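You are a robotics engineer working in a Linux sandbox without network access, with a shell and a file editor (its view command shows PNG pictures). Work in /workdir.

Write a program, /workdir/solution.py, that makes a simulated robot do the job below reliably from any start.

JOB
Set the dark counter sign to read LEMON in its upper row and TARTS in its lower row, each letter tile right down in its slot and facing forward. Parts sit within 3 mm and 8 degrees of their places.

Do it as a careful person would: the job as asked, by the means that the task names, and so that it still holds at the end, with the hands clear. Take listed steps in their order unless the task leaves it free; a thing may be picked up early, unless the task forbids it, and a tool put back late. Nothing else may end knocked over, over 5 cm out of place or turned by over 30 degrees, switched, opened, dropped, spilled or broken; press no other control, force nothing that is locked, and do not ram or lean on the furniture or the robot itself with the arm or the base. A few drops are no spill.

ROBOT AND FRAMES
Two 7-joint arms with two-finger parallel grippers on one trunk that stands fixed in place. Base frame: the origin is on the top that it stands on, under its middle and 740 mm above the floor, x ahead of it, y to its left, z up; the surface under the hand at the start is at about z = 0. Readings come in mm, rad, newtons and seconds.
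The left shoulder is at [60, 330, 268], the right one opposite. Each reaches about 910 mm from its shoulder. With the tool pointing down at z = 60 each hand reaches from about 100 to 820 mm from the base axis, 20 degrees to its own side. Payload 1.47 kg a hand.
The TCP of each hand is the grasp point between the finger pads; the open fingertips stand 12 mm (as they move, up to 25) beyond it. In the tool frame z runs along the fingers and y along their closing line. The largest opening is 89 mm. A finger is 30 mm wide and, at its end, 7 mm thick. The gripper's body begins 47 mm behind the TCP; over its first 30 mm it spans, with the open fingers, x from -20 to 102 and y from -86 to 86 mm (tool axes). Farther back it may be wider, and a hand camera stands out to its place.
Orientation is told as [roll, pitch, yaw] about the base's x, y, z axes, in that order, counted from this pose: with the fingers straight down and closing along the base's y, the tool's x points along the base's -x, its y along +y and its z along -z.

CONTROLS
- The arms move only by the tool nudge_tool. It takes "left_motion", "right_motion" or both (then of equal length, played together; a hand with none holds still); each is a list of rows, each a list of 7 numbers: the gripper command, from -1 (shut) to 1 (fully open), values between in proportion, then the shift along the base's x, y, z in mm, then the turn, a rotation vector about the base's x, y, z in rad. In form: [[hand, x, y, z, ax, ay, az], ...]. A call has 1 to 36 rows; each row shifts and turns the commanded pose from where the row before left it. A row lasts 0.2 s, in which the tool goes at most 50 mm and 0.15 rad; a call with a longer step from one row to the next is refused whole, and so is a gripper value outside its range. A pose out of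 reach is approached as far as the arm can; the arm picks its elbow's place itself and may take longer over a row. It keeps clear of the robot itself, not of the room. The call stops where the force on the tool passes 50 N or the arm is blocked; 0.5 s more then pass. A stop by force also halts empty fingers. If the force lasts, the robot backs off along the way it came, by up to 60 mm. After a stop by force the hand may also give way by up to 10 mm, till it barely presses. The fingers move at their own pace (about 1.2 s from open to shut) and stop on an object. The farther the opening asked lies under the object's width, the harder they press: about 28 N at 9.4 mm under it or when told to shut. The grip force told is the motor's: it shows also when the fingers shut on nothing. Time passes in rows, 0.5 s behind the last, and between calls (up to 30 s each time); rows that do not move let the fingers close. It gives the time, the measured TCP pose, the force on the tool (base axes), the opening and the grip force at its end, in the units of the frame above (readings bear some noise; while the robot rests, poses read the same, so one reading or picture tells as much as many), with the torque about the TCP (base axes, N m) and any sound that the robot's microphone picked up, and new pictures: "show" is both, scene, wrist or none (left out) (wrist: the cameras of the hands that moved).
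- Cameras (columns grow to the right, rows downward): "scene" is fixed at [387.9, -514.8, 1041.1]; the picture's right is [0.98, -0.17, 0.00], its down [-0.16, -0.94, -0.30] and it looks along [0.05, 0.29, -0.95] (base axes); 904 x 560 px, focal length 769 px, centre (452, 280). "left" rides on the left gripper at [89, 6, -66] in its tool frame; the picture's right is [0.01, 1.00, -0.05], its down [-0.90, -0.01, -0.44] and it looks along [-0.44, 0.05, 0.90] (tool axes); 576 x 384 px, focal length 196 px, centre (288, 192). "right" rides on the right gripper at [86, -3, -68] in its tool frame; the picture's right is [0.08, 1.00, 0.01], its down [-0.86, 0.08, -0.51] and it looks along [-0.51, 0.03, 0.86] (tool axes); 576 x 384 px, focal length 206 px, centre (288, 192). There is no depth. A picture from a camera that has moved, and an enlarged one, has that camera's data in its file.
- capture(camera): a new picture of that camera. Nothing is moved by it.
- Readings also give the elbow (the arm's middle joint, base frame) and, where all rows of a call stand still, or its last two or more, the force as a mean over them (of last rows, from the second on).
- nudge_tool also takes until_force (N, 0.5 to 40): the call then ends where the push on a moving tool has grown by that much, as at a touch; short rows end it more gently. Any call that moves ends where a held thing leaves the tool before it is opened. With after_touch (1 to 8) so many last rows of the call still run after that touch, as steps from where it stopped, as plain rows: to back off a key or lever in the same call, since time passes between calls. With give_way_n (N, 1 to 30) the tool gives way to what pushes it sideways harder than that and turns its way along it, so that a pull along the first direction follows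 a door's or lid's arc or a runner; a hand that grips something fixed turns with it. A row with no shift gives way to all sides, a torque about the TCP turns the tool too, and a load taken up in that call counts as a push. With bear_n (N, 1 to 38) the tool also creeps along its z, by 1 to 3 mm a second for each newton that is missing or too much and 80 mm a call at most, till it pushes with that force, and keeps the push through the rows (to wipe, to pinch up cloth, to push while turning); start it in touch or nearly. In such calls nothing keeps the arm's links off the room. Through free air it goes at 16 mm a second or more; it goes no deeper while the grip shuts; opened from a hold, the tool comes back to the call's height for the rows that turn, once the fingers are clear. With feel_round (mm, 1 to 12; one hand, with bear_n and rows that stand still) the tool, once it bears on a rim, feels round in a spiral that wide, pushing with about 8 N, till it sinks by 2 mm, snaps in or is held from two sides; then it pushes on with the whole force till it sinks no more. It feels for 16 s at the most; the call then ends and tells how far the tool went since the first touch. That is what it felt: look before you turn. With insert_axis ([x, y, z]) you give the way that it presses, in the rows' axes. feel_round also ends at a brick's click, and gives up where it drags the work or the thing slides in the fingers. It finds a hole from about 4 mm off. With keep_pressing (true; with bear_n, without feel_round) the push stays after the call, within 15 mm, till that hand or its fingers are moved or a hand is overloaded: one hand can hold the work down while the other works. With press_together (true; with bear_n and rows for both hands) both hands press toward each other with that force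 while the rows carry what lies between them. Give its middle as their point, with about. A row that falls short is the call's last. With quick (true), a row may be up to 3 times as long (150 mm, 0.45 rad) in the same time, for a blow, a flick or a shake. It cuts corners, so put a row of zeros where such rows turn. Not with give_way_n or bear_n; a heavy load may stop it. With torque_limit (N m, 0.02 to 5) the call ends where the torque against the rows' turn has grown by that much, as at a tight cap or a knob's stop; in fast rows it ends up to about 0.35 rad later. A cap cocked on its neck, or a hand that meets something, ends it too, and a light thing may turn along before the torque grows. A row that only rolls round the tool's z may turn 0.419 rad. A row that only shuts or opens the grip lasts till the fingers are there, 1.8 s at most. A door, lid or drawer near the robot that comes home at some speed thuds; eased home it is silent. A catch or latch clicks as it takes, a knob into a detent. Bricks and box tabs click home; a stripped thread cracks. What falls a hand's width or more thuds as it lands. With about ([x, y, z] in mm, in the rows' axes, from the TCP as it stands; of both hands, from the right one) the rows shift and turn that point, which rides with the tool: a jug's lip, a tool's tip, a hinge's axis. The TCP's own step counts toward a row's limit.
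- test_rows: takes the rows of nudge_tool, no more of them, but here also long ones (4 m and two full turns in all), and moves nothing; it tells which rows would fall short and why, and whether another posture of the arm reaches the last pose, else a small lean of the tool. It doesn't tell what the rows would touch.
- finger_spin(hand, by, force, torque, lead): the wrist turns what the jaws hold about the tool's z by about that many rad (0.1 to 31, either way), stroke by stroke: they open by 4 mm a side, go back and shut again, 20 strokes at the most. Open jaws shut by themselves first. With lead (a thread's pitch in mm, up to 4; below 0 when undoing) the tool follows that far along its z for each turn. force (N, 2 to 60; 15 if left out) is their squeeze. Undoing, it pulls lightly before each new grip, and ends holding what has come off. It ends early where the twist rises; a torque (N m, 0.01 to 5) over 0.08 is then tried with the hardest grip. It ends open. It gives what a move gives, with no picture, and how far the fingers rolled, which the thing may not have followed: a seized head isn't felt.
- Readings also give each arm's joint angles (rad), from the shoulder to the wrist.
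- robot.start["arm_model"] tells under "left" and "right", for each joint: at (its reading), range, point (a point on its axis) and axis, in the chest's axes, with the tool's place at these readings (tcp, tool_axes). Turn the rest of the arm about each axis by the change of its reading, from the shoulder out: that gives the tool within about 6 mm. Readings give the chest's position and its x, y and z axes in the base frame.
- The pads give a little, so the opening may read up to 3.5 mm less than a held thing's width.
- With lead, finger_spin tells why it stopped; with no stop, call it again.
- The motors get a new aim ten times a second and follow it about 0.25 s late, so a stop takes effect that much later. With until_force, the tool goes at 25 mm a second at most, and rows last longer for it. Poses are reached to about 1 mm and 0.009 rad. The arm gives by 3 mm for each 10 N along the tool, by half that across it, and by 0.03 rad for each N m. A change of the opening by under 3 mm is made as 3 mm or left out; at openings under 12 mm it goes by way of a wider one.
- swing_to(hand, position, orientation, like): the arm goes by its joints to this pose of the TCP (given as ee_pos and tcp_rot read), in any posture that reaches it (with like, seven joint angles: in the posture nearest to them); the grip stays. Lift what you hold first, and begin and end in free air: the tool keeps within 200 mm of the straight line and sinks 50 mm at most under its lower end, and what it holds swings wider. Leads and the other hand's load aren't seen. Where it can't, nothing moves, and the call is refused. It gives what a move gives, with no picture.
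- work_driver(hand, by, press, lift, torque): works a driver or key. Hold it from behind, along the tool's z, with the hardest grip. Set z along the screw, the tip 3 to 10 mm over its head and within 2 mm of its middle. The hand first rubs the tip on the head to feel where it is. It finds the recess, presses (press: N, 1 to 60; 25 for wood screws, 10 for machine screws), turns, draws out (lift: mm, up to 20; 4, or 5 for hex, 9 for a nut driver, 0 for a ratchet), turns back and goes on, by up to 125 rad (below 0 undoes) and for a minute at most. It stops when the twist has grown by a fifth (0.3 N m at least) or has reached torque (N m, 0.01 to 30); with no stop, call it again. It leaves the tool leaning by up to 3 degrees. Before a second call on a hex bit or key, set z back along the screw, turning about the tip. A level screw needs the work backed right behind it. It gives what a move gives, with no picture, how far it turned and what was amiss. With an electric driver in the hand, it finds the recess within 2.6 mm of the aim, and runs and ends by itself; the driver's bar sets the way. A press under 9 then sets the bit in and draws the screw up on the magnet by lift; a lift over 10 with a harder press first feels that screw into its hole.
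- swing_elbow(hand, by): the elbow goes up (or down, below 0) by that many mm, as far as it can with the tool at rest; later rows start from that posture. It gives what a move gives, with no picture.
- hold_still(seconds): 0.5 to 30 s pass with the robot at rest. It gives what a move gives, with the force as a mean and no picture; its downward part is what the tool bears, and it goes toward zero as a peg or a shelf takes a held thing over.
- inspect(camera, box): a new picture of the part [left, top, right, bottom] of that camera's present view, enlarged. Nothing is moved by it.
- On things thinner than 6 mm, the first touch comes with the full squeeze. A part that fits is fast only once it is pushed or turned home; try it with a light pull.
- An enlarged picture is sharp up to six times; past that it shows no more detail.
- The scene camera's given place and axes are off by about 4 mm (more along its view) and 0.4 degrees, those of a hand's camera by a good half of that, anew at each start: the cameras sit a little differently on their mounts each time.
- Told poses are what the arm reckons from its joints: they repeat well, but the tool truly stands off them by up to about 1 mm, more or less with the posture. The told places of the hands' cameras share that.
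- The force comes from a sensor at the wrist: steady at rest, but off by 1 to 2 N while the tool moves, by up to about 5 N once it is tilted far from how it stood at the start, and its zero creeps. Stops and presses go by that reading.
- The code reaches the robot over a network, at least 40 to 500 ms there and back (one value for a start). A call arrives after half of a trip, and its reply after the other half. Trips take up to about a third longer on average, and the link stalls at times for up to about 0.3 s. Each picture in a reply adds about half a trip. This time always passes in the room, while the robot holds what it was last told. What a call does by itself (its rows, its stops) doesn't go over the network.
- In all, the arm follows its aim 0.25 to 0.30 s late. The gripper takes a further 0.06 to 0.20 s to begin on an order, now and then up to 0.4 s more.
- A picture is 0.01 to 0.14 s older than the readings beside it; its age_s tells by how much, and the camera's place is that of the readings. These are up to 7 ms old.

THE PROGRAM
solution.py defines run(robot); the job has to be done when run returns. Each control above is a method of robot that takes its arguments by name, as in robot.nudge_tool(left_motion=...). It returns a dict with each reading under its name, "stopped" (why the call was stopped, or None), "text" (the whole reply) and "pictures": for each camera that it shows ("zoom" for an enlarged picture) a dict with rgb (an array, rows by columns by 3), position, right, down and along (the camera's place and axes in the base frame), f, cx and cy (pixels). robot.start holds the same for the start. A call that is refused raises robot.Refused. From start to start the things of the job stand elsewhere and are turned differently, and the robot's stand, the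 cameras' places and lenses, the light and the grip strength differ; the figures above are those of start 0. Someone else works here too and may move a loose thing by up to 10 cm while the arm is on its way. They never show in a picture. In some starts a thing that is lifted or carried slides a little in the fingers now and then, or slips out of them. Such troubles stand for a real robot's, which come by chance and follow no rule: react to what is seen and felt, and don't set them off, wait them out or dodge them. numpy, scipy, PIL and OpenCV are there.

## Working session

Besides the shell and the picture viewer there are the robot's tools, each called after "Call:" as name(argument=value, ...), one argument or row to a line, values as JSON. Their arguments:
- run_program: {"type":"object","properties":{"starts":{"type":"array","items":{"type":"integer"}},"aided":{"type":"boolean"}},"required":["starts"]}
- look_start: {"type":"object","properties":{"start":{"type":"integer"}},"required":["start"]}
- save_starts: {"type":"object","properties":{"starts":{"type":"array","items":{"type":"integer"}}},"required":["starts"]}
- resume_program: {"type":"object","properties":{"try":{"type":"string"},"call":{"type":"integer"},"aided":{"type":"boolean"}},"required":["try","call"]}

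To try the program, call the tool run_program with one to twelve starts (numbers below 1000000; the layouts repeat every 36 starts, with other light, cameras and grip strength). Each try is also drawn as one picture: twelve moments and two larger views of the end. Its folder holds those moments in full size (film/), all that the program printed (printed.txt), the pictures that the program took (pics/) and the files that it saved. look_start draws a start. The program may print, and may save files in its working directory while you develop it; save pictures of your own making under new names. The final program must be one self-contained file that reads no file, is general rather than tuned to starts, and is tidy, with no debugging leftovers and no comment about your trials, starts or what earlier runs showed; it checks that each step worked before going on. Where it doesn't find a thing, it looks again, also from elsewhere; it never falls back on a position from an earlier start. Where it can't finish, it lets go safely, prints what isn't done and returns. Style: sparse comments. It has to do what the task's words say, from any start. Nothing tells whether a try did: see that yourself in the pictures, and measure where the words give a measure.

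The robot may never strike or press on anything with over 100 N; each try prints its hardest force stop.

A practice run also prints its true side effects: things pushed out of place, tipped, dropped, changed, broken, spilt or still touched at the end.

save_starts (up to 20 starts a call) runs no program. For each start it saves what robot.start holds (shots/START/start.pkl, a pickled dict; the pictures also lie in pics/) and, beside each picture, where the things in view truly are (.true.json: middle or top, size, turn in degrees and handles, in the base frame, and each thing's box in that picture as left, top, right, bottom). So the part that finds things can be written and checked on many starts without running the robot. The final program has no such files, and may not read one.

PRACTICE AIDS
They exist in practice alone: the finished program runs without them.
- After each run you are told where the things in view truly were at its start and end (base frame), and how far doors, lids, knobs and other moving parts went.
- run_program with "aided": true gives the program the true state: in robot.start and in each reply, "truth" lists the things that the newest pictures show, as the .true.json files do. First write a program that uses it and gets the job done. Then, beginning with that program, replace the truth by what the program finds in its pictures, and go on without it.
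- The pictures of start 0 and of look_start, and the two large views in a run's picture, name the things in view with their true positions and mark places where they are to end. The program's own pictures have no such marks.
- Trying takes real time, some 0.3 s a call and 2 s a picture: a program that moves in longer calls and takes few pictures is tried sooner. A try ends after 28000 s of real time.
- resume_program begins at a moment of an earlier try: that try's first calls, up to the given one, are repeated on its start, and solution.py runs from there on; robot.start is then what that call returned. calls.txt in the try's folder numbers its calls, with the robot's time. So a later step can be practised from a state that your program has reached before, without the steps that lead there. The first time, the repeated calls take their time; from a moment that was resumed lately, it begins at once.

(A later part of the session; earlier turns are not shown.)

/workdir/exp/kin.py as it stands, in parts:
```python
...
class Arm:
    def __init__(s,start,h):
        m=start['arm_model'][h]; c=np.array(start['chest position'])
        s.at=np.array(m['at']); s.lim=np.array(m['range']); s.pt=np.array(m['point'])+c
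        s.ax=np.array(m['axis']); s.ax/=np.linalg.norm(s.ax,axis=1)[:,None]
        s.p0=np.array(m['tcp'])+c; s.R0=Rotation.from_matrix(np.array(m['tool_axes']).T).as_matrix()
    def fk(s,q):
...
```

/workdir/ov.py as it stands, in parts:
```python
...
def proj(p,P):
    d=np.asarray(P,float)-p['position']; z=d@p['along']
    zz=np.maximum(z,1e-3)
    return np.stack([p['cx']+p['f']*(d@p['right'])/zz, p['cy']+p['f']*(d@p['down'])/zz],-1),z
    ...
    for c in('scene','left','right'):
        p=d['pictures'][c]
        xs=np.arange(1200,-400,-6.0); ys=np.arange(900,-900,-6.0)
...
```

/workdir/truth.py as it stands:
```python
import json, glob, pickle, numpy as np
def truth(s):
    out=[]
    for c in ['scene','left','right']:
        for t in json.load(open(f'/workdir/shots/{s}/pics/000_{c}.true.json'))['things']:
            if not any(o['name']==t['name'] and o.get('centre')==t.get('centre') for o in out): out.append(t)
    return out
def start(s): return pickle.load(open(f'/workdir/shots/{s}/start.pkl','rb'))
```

View /workdir/view/a.png

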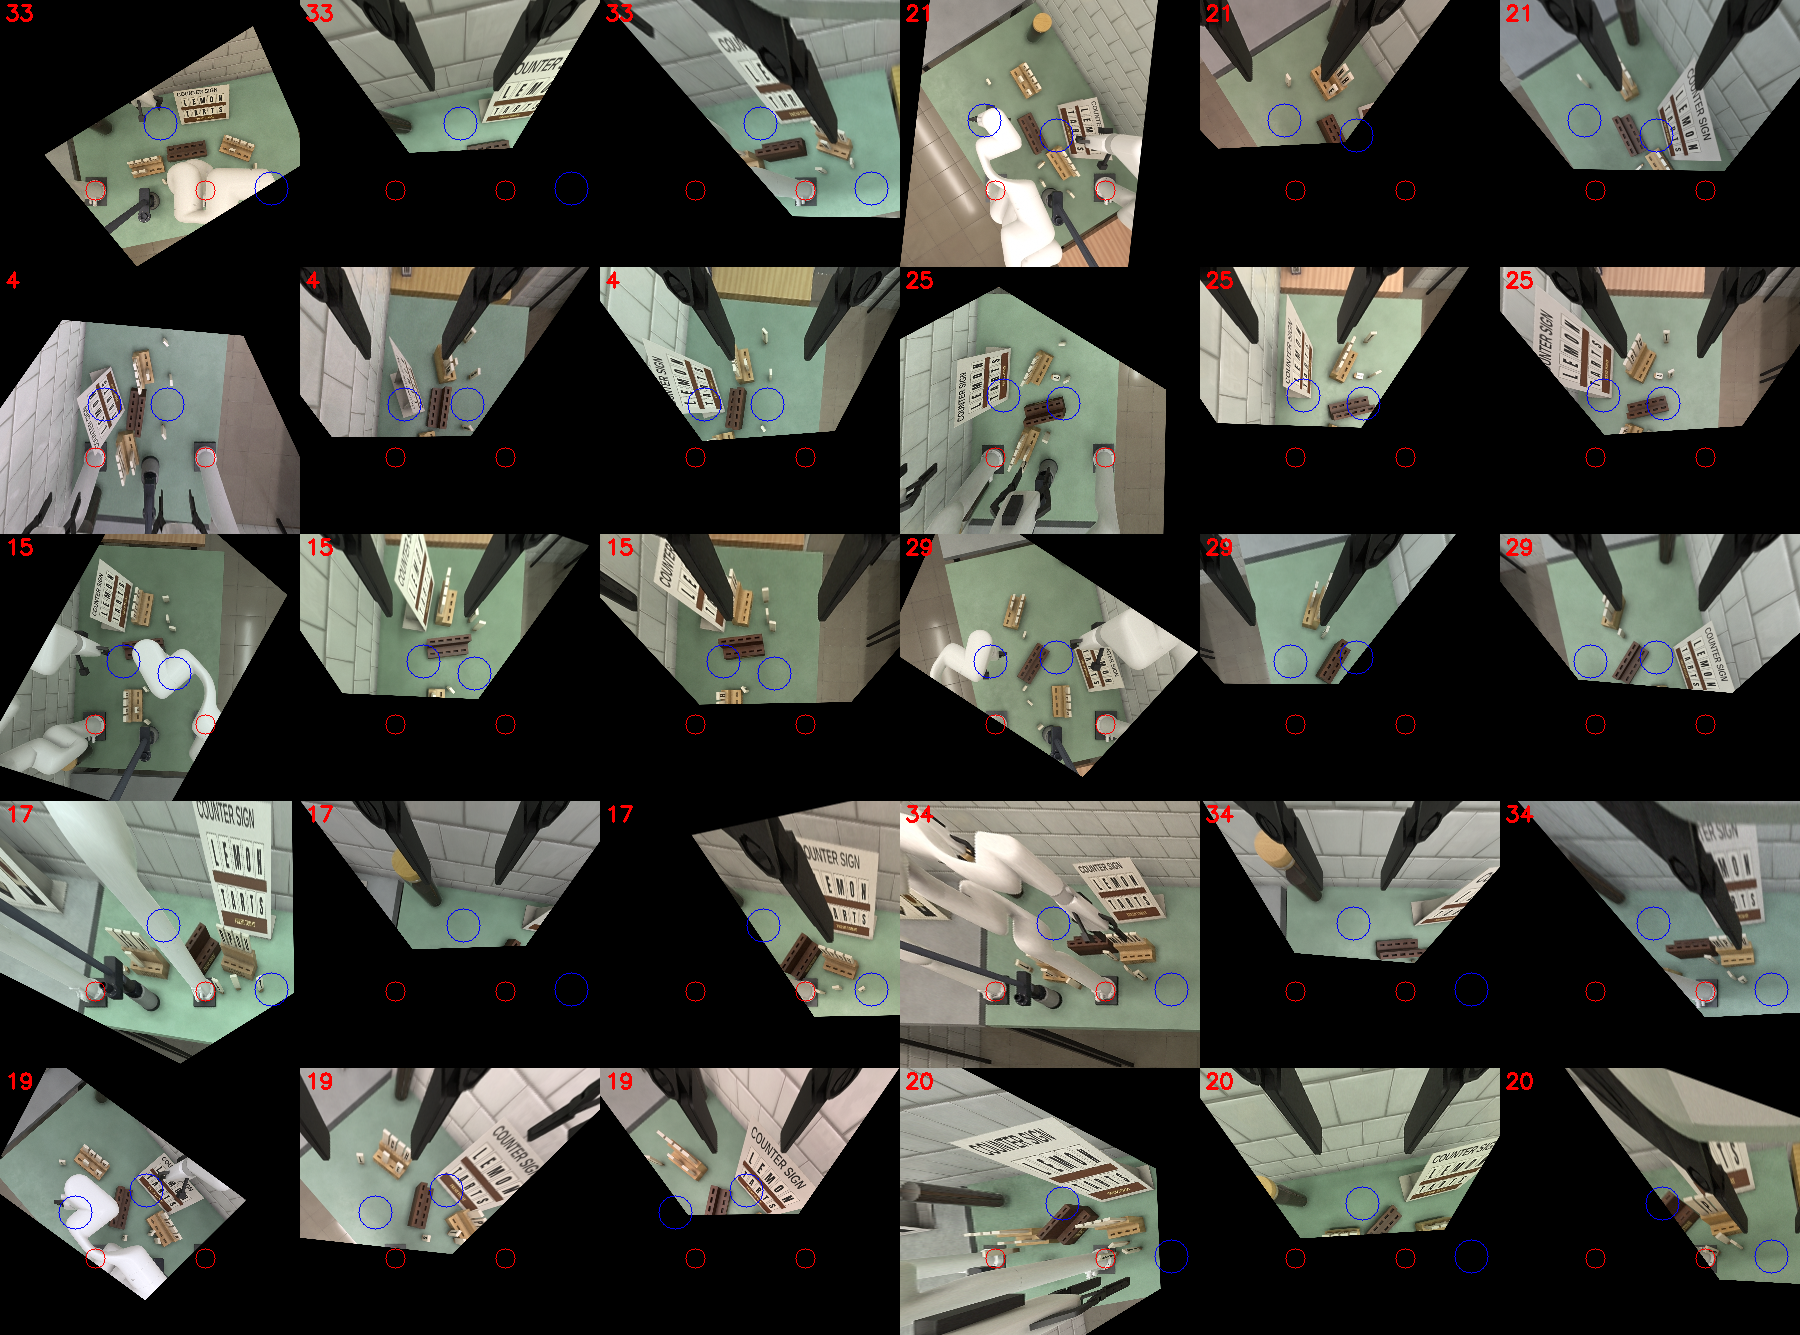

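```bash
cd /workdir && cat > col.py <<'E'
from truth import *
import cv2,sys,collections
np.set_printoptions(precision=2,suppress=True,linewidth=170)
def proj(p,P):
    d=np.asarray(P,float)-p['position']; z=d@p['along']
    zz=np.maximum(z,1e-3)
    return np.stack([p['cx']+p['f']*(d@p['right'])/zz, p['cy']+p['f']*(d@p['down'])/zz],-1),z
S=collections.defaultdict(list)
for s in list(range(36))+[36,40,45,57,72,81]:
    d=start(s);T=truth(s)
    sg=[t for t in T if t['name']=='counter sign'][0]
    for c in('scene','left','right'):
        p=d['pictures'][c]; L=np.log(cv2.GaussianBlur(p['rgb'].astype('f4'),(0,0),.7)+8)
        F=np.stack([L[...,1]-L[...,0],L[...,1]-L[...,2],L[...,1]],-1); H,W=F.shape[:2]
        def samp(P):
            uv,z=proj(p,P); uv=uv.reshape(-1,2).astype(int); ok=(uv[:,0]>=0)&(uv[:,0]<W)&(uv[:,1]>=0)&(uv[:,1]<(H if c=='scene' else 220))
            return F[uv[ok,1],uv[ok,0]]
        g=np.mgrid[-200:200:10,-200:200:10].reshape(2,-1).T
        f=samp(np.c_[g+sg['centre'][:2],0*g[:,0]])
        if len(f)<100: continue
        f=f[f[:,0]>np.percentile(f[:,0],80)-.08]; ref=np.median(f,0); S['ref'].append(ref); S['green']+=list(f[::20]-ref)
        for t in json.load(open(f'shots/{s}/pics/000_{c}.true.json'))['things']:
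            a=np.radians(t['yaw']); u=np.array([np.cos(a),np.sin(a),0]); v=np.array([-u[1],u[0],0]); C=np.array(t['centre'])
            if 'tile' in t['name'] and t['tilt']==0:
                S['tile']+=list(samp(C+[0,0,20])-ref)
                if (p['position']-C)@v<0: S['tileback']+=list(samp(C+[0,0,5])-ref)
            if t['name'] in('counter sign','letter block'):
                S[t['name']]+=list(samp(C+np.outer(np.linspace(-80,80,5),u))-ref)
            if t['name']=='sign card':
                S['card']+=list(samp(C+np.outer([-.42,.42],u)*t['size'][0]-v*25)-ref)
        if c=='scene':
            for h in('left','right'): S['arm']+=list(samp(np.array(d[h+'_ee_pos'])+[0,0,200])-ref)
im=np.full((800,1600,3),255,np.uint8)
cols={'green':(0,200,0),'tile':(255,0,0),'tileback':(255,200,0),'counter sign':(0,0,150),'letter block':(0,150,255),'card':(120,120,120),'arm':(255,0,255)}
for k,v in S.items():
    v=np.array(v); print(k,len(v),*np.percentile(v,[2,15,50,85,98],axis=0).T)
    if k in cols:
        for a,b,l in v:
            cv2.circle(im,(int(650+a*800),int(600-b*800)),2,cols[k],-1)
            cv2.circle(im,(int(1450+a*800),int(300-l*250)),2,cols[k],-1)
for a in np.arange(-.8,.11,.1):
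    for o in(650,1450): cv2.line(im,(int(o+a*800),0),(int(o+a*800),800),(200,200,200)); cv2.putText(im,'%.1f'%a,(int(o+a*800),790),0,.5,0)
for b in np.arange(-.2,.71,.1): cv2.putText(im,'%.1f'%b,(0,int(600-b*800)),0,.5,0)
for b in np.arange(-1.5,1.1,.5): cv2.putText(im,'%.1f'%b,(800,int(300-b*250)),0,.5,0)
cv2.imwrite('view/a.png',im)
E
python3 col.py
```

```text
ref 126 [0.02 0.07 0.13 0.18 0.23] [0.07 0.11 0.17 0.22 0.27] [4.77 4.86 4.98 5.13 5.27]
green 5118 [-0.05 -0.01 -0.    0.01  0.02] [-0.03 -0.01 -0.    0.01  0.02] [-0.43 -0.12  0.    0.06  0.11]
counter sign 548 [-0.53 -0.45 -0.37 -0.3  -0.16] [-0.15 -0.06  0.01  0.07  0.17] [-1.56 -1.01 -0.79 -0.59  0.43]
tile 897 [-0.27 -0.2  -0.16 -0.13 -0.06] [-0.14 -0.09 -0.04 -0.01  0.06] [-0.52  0.08  0.35  0.52  0.6 ]
tileback 515 [-0.31 -0.23 -0.18 -0.13 -0.08] [-0.11 -0.06 -0.01  0.07  0.16] [-0.9  -0.31  0.1   0.41  0.57]
card 88 [-0.57 -0.48 -0.26 -0.16 -0.13] [-0.13 -0.07 -0.01  0.14  0.23] [-0.93 -0.7  -0.2   0.32  0.47]
letter block 483 [-0.39 -0.35 -0.3  -0.23 -0.12] [-0.1   0.06  0.14  0.2   0.26] [-0.58 -0.23 -0.06  0.12  0.53]
arm 49 [-0.19 -0.17 -0.14 -0.1  -0.08] [-0.2  -0.17 -0.14 -0.09 -0.04] [0.1  0.21 0.43 0.59 0.7 ]
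```

View /workdir/view/a.png

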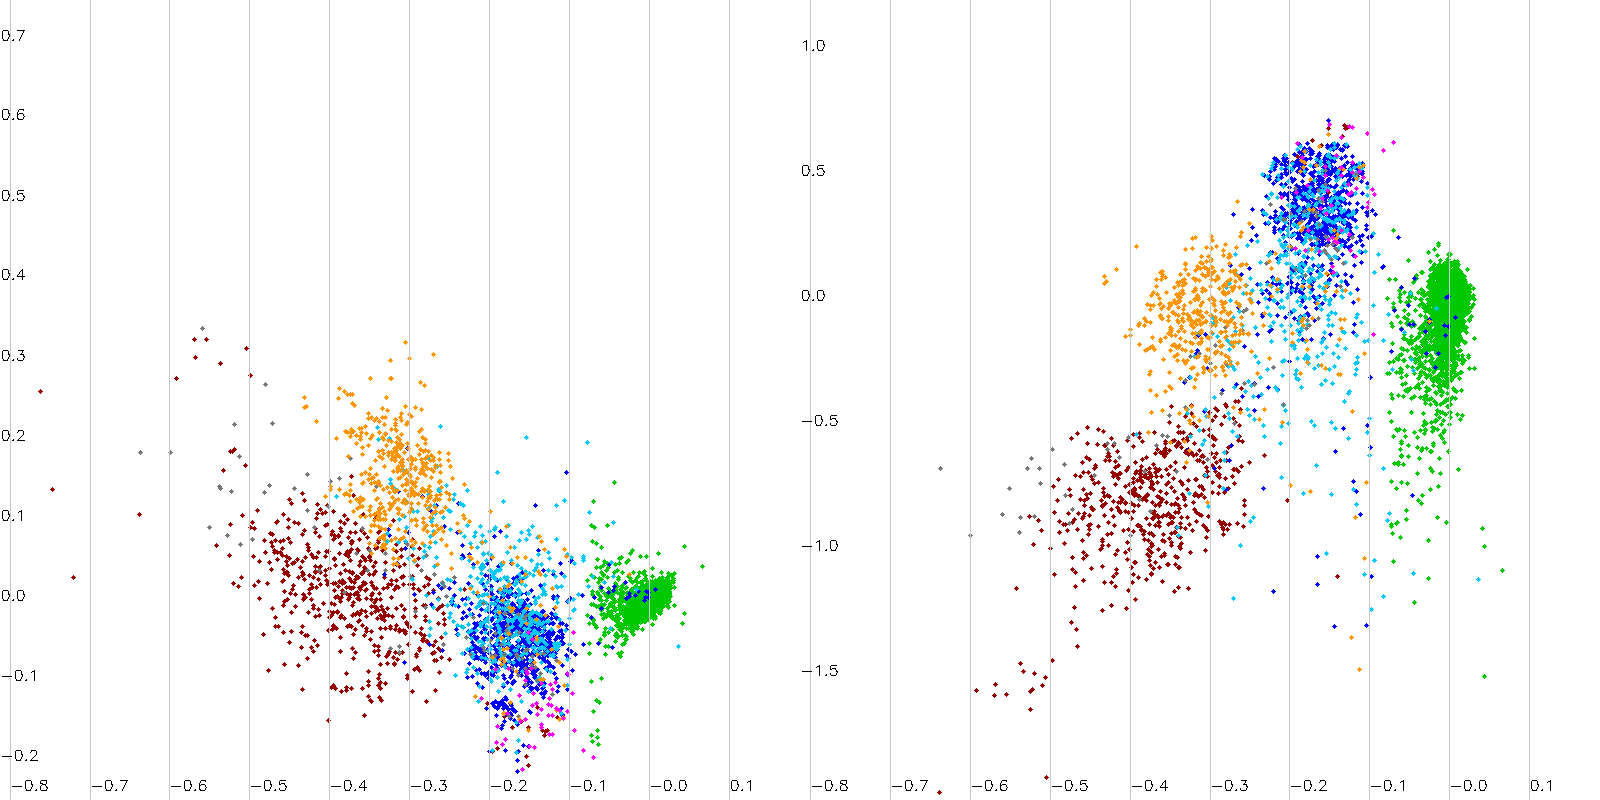

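```bash
cd /workdir && mkdir -p src && cat > src/a_geometry.py <<'E'
"""Sets the counter sign to LEMON / TARTS: maps the counter, reads the tiles, seats and checks each."""
import itertools

import cv2
import numpy as np
from scipy import ndimage
from scipy.spatial.transform import Rotation

WORDS = ("LEMON", "TARTS")
HANDS = ("left", "right")
X, Y, Z = np.eye(3)
TOOL_DOWN = np.diag([-1.0, 1.0, -1.0])
FULL_OPEN = 89.0


class Trouble(Exception):
    """A step did not work; the robot has to look again before it goes on."""


# ---------------------------------------------------------------- geometry

def turn(vector):
    return Rotation.from_rotvec(vector).as_matrix()


def turn_of(matrix):
    return Rotation.from_matrix(matrix).as_rotvec()


def norm(v):
    return np.sqrt(np.sum(np.square(v), axis=-1))


def unit(v):
    return v / np.maximum(norm(v), 1e-9)[..., None]


def wrap(angle):
    return (angle + np.pi) % (2 * np.pi) - np.pi


def frame(position=(0, 0, 0), axes=np.eye(3)):
    position, axes = np.asarray(position, float), np.asarray(axes, float)
    T = np.zeros(np.broadcast_shapes(position.shape[:-1], axes.shape[:-2]) + (4, 4))
    T[..., :3, :3], T[..., :3, 3], T[..., 3, 3] = axes, position, 1
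    return T


def inverse(T):
    return np.linalg.inv(T)


def apply(T, points):
    return np.asarray(points, float) @ np.swapaxes(T[..., :3, :3], -1, -2) + T[..., None, :3, 3]


def shifted(T, shift):
    return frame(T[..., :3, 3] + shift, T[..., :3, :3])


def grid(*axes):
    return np.stack(np.meshgrid(*axes, indexing="ij"), -1).reshape(-1, len(axes)).astype(float)


def box(T, low, high, rounding=0.0):
    """A solid (frame, half sizes, radius of its upright edges) between two corners given in T."""
    low, high = np.asarray(low, float), np.asarray(high, float)
    return T @ frame((low + high) / 2), np.abs(high - low) / 2, rounding


def corners(solid):
    return apply(solid[0], grid((-1, 1), (-1, 1), (-1, 1)) * solid[1])


def distance_to(solids, points):
    """Signed distance from each point to the nearest solid."""
    flat = points.reshape(-1, 3)
    best = np.full(len(flat), 150.0)
    for T, half, rounding in solids:
        q = np.abs((flat - T[:3, 3]) @ T[:3, :3]) - half
        near = np.flatnonzero((q[:, 0] < best) & (q[:, 1] < best) & (q[:, 2] < best))
        a, b, c = q[near, 0] + rounding, q[near, 1] + rounding, q[near, 2]
        side = np.hypot(np.maximum(a, 0), np.maximum(b, 0)) + np.minimum(np.maximum(a, b), 0) - rounding
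        d = np.hypot(np.maximum(side, 0), np.maximum(c, 0)) + np.minimum(np.maximum(side, c), 0)
        best[near] = np.minimum(best[near], d)
    return best.reshape(points.shape[:-1])


def hidden(eyes, points, solids, grow=0.0):
    """Whether a solid, grown by so much, lies between each eye and its point."""
    eyes, points = np.broadcast_arrays(eyes, points)
    out = np.zeros(points.shape[:-1], bool)
    for T, half, _ in solids:
        a = (points - T[:3, 3]) @ T[:3, :3]
        d = (eyes - points) @ T[:3, :3] + 1e-9
        t0, t1 = (-half - grow - a) / d, (half + grow - a) / d
        enter, leave = np.minimum(t0, t1).max(-1), np.maximum(t0, t1).min(-1)
        out |= (enter < leave) & (leave > 0) & (enter < 1)
    return out


def behind_balls(eye, points, balls):
    rays = points - eye
    to_ball = balls[:, :3] - eye
    along = np.clip(unit(rays) @ to_ball.T, 0, norm(rays)[:, None])
    miss = norm(to_ball) ** 2 - 2 * along * (unit(rays) @ to_ball.T) + along ** 2
    return ((miss < balls[:, 3] ** 2) & (along > 0)).any(1)
E
cat > src/b_arm.py <<'E'


# ---------------------------------------------------------------- the robot's own shape

# Balls (link, x, y, z, radius) about the shoulder, with all joints at zero.
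LINK_BALLS = np.array([
    (1, 0, 0, -55, 50), (1, 0, 0, 0, 50), (1, 0, 45, 0, 48),
    (2, 0, 74, 0, 48), (2, 0, 80, 60, 44), (2, 0, 70, 115, 48), (2, 0, 15, 120, 50), (2, 0, 0, 175, 49),
    (3, 12, 0, 235, 48), (3, 50, 0, 290, 47), (3, 52, -40, 293, 46),
    (4, 52, -68, 293, 45), (4, 14, -74, 345, 42), (4, -25, -62, 395, 43), (4, -25, -5, 402, 44),
    (4, -25, 0, 455, 42),
    (5, -25, -8, 505, 40), (5, -25, -45, 545, 35), (5, -25, -68, 590, 35), (5, -25, -58, 635, 43),
    (6, -25, -5, 635, 44), (6, -65, 0, 640, 44), (6, -101, 0, 615, 42), (6, -101, 0, 665, 42),
    (6, -101, 0, 715, 54)], float)


def tip_reach(width):
    """How far the fingertips stand beyond the TCP: they swing on 55 mm links."""
    return np.sqrt(55.0 ** 2 - (width / 2 - 9) ** 2) - 29.8


def finger_balls(width):
    tip, pad = tip_reach(width), width / 2
    plate = grid(np.linspace(-11.5, 11.5, 5), [pad + 3.5], tip - np.linspace(3.5, 38, 7), [3.7])
    ends = grid((-14.5, 14.5), (pad + 1, pad + 6), [tip - 0.5], [0.6])
    back = grid((-8, 0, 8), [pad + 9], tip - np.linspace(16, 40, 4), [4.7])
    pivot, joint = np.array([35.0, -91.0]), np.array([pad + 26, tip - 61])
    along = unit(joint - pivot)
    bend = pivot + 41 * along + 21 * np.array([along[1], -along[0]])
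    links = [(0, y, z, 10.5) for y, z in
             ((pad + 10, tip - 47), (pad + 18, tip - 55), joint - (1, 1), (joint + bend) / 2, bend, (bend + pivot) / 2)]
    one = np.vstack([plate, ends, back, links])
    return np.vstack([one, one * (1, -1, 1, 1)])


def palm_balls(lens):
    front = grid([0], np.linspace(-30, 30, 4), [-66], [22])
    middle = grid([0], (-22, 0, 22), [-90], [32])
    back = grid([0], (-13, 13), [-125], [41])
    case = grid([-45], [0], (-108, -90), [22])
    camera = [(*(lens + (5, 0, -9)), 22), (*(lens * 0.75 + (4, 0, -42)), 14), (*(lens * 0.5 + (8, 0, -72)), 14)]
    return np.vstack([front, middle, back, case, camera])


def hand_solids(tool, width):
    tip, pad = tip_reach(width), width / 2
    solids = [box(tool, (-22, -52, -150), (22, 52, -46)), box(tool, (-38, -52, -150), (38, 52, -85))]
    for s in (-1, 1):
        solids += [box(tool, (-16, s * pad, tip - 44), (16, s * (pad + 7), tip)),
                   box(tool, (-13, s * (pad + 6), tip - 44), (13, s * (pad + 14), tip - 10)),
                   box(tool, (-11, s * (pad + 2), -95), (11, s * (pad + 22), tip - 38)),
                   box(tool, (-11, s * 10, -95), (11, s * (pad + 44), tip - 48))]
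    return solids


def trunk_solids():
    """The mast between the arms: its foot, its plate and its leaning post."""
    origin = frame()
    post = frame((-8, 0, 105), turn(-0.255 * Y))
    return [box(origin, (-56, -56, -12), (56, 56, 46), 56), box(origin, (-45, -42, 40), (45, 42, 88), 30),
            box(origin, (-112, -28, 85), (74, 28, 111), 6), box(post, (-20, -17, 0), (20, 17, 900), 12)]


class Arm:
    """Kinematics of one arm; joint vectors may come in batches."""

    def __init__(self, model, chest):
        self.limits = np.array(model["range"], float)
        T, axes, points = frame(chest), [], []
        for at, point, axis in zip(model["at"], model["point"], unit(np.array(model["axis"], float))):
            axes.append(T[:3, :3] @ axis)
            points.append(apply(T, [point])[0])
            T = T @ frame(point, turn(-at * axis)) @ frame(-np.array(point))
        self.axes, self.points = np.array(axes), np.array(points)
        self.tool = T @ frame(model["tcp"], turn(turn_of(np.array(model["tool_axes"]).T)))
        self.shoulder = self.points[0]
        self.signs = np.sign(self.axes.sum(1))
        self.skews = [np.cross(np.eye(3), a) for a in self.axes]
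        foot = frame(self.shoulder * (1, 1, 0))
        self.base = [box(foot, (-48, -48, 0), (48, 48, 215), 48), box(foot, (-64, -64, -12), (64, 64, 16), 64),
                     box(foot, (-100, -25, 0), (0, 25, 65))]

    def links(self, q):
        q = np.atleast_2d(q)
        out = [frame(np.zeros((len(q), 3)))]
        for i, K in enumerate(self.skews):
            R = np.eye(3) + np.sin(q[:, i, None, None]) * K + (1 - np.cos(q[:, i, None, None])) * (K @ K)
            out.append(out[-1] @ frame(self.points[i] - R @ self.points[i], R))
        return np.stack(out, 1)

    def pose(self, q):
        T = self.links(q)[:, 7] @ self.tool
        return T if np.ndim(q) == 2 else T[0]

    def balls(self, q, on_tool):
        """Centres (n, balls, 3) and radii of the links' balls, then of those given in the tool frame."""
        links = self.links(q)
        own = links[:, LINK_BALLS[:, 0].astype(int)]
        centres = np.einsum("nkij,kj->nki", own[..., :3, :3], LINK_BALLS[:, 1:4] + self.shoulder) + own[..., :3, 3]
        tool = apply(links[:, 7] @ self.tool, on_tool[:, :3])
        return np.concatenate([centres, tool], 1), np.r_[LINK_BALLS[:, 4], on_tool[:, 3]]

    def follow(self, goals, q, rounds=30, clamp=False):
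        """Least joint motion from q to the goals, and whether each was reached."""
        q = np.array(q, float, ndmin=2)
        goals = np.broadcast_to(goals, (len(q), 4, 4))
        busy = np.arange(len(q))
        for _ in range(rounds):
            links = self.links(q[busy])
            tool = links[:, 7] @ self.tool
            error = np.c_[(goals[busy, :3, 3] - tool[:, :3, 3]) / 300,
                          turn_of(goals[busy, :3, :3] @ tool[:, :3, :3].swapaxes(1, 2))]
            far = norm(error) > 3e-4
            busy, links, tool, error = busy[far], links[far, :7], tool[far], error[far]
            if not len(busy):
                break
            axes = np.einsum("nkij,kj->nki", links[..., :3, :3], self.axes)
            points = np.einsum("nkij,kj->nki", links[..., :3, :3], self.points) + links[..., :3, 3]
            Jt = np.concatenate([np.cross(axes, tool[:, None, :3, 3] - points) / 300, axes], 2)
            step = (Jt @ np.linalg.solve(Jt.swapaxes(1, 2) @ Jt + 1e-3 * np.eye(6), error[..., None]))[..., 0]
            q[busy] += step * np.minimum(1, 0.3 / np.abs(step).max(1))[:, None]
            if clamp:
                q[:, :6] = np.clip(q[:, :6], self.limits[:6, 0] + 0.1, self.limits[:6, 1] - 0.1)
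        reached = np.ones(len(q), bool)
        reached[busy] = False
        return q, reached

    def slack(self, q):
        return np.minimum(q - self.limits[:, 0], self.limits[:, 1] - q).min(-1)

    def postures(self, goals, leans=(0.0,)):
        """Postures that reach the goals with the elbow leaning so far aside: (goal index, joints)."""
        goals = np.reshape(goals, (-1, 4, 4))
        index = np.repeat(np.arange(len(goals)), len(leans))
        lean = np.tile(leans, len(goals))
        G = goals[index]
        wrist = G[:, :3, 3] - 247 * G[:, :3, 2] - self.shoulder
        heading = np.arctan2(wrist[:, 1], wrist[:, 0])
        facing = turn(np.outer(heading, Z))
        wrist = wrist - 76 * unit(np.cross(G[:, :3, 2], facing[:, :, 1]))
        upper, fore, span = 297.7, 351.2, np.clip(norm(wrist), 125, 640)
        rise = np.arctan2(wrist[:, 2], np.sum(wrist * facing[:, :, 0], 1))
        pitch = np.pi / 2 - rise - np.arccos((upper ** 2 + span ** 2 - fore ** 2) / (2 * upper * span)) - 0.177
        elbow = np.pi + 0.4 - np.arccos((upper ** 2 + fore ** 2 - span ** 2) / (2 * upper * fore))
        upper_arm = turn(unit(wrist) * lean[:, None]) @ facing @ turn(np.outer(pitch, Y))
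        hand = (upper_arm @ turn(np.outer(elbow, Y))).swapaxes(1, 2) @ G[:, :3, :3] @ self.tool[:3, :3].T
        shoulder, wrist_joints = self._angles(upper_arm), self._angles(hand)
        shoulder = np.where((np.abs(shoulder[0][:, 2]) < np.pi / 2)[:, None], *shoulder)
        seeds = np.vstack([np.c_[shoulder, elbow, w] for w in wrist_joints])
        keep = np.abs(seeds[:, 4]) < 2.2
        index = np.tile(index, 2)[keep]
        q, reached = self.follow(goals[index], seeds[keep] * self.signs, clamp=True)
        q[:, 6] = wrap(q[:, 6])
        good = reached & (self.slack(q) > 0.06)
        return index[good], q[good]

    @staticmethod
    def _angles(R):
        """Both sets of z-y-z angles of the rotations."""
        a, c = np.arctan2(R[:, 1, 2], R[:, 0, 2]), np.arctan2(R[:, 2, 1], -R[:, 2, 0])
        b = np.arccos(np.clip(R[:, 2, 2], -1, 1))
        return np.c_[a, b, c], np.c_[wrap(a + np.pi), -b, wrap(c + np.pi)]
E
cat > lib.py <<'E'
import glob
for _f in sorted(glob.glob('/workdir/src/*.py')): exec(compile(open(_f).read(),_f,'exec'))
np.set_printoptions(precision=2,suppress=True,linewidth=170)
from truth import *
E
cat > ov.py <<'E'
from lib import *
import sys
def proj(p,P):
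    d=np.asarray(P,float)-p['position']; z=d@p['along']
    zz=np.maximum(z,1e-3)
    return np.stack([p['cx']+p['f']*(d@p['right'])/zz, p['cy']+p['f']*(d@p['down'])/zz],-1),z
ims=[]
def draw(d,p,w=89):
    im=p['rgb'][...,::-1].copy()
    for h in HANDS:
        A=Arm(d['arm_model'][h],d['chest position']); q=np.array(d[h+'_joint angles'])
        lens=apply(inverse(A.pose(q)),[d['pictures'][h]['position']])[0]
        c,r=A.balls(q,np.vstack([palm_balls(lens),finger_balls(w)]))
        uv,z=proj(p,c[0])
        for (u,v),zz,rr in zip(uv,z,r):
            if zz>100: cv2.circle(im,(int(u),int(v)),int(rr*p['f']/zz),(0,0,255) if h=='left' else (255,0,0),1,cv2.LINE_AA)
    return im
for s in (2,4,7,6): d=start(s); ims.append(draw(d,d['pictures']['scene']))
def load(f):
    p={k:np.array(v) for k,v in json.load(open(f+'.json')).items()}; p['rgb']=cv2.imread(f+'.png')[...,::-1]; return p
ims.append(draw(start(4),load('runs/003_start4/pics/009_zoom'),27)); ims.append(draw(start(2),load('runs/003_start2/pics/002_zoom')))
cv2.imwrite('view/a.png',np.vstack([np.hstack(ims[i:i+2]) for i in(0,2,4)]))
print(np.array([apply(inverse(frame(start(s)[h+'_ee_pos'],TOOL_DOWN)),[start(s)['pictures'][h]['position']])[0] for s in range(36) for h in HANDS]).T.round()[:,:24])
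E
python3 ov.py
```

```text
[[ 88.  86.  90.  88.  87.  87.  88.  92.  89.  89.  86.  93.  92.  93.  91.  93.  87.  92.  84.  84.  84.  92.  90.  85.]
 [  5.  -4.  -3.   5.   3.   3.   4.  -2.   1.   3.  -3.   5.   2.  -1.  -1.   2.  -5.   1.   1.   2.   1.   0.   1.   5.]
 [-66. -68. -70. -64. -68. -68. -65. -68. -67. -70. -66. -68. -66. -68. -66. -64. -68. -68. -68. -66. -66. -68. -68. -65.]]
```

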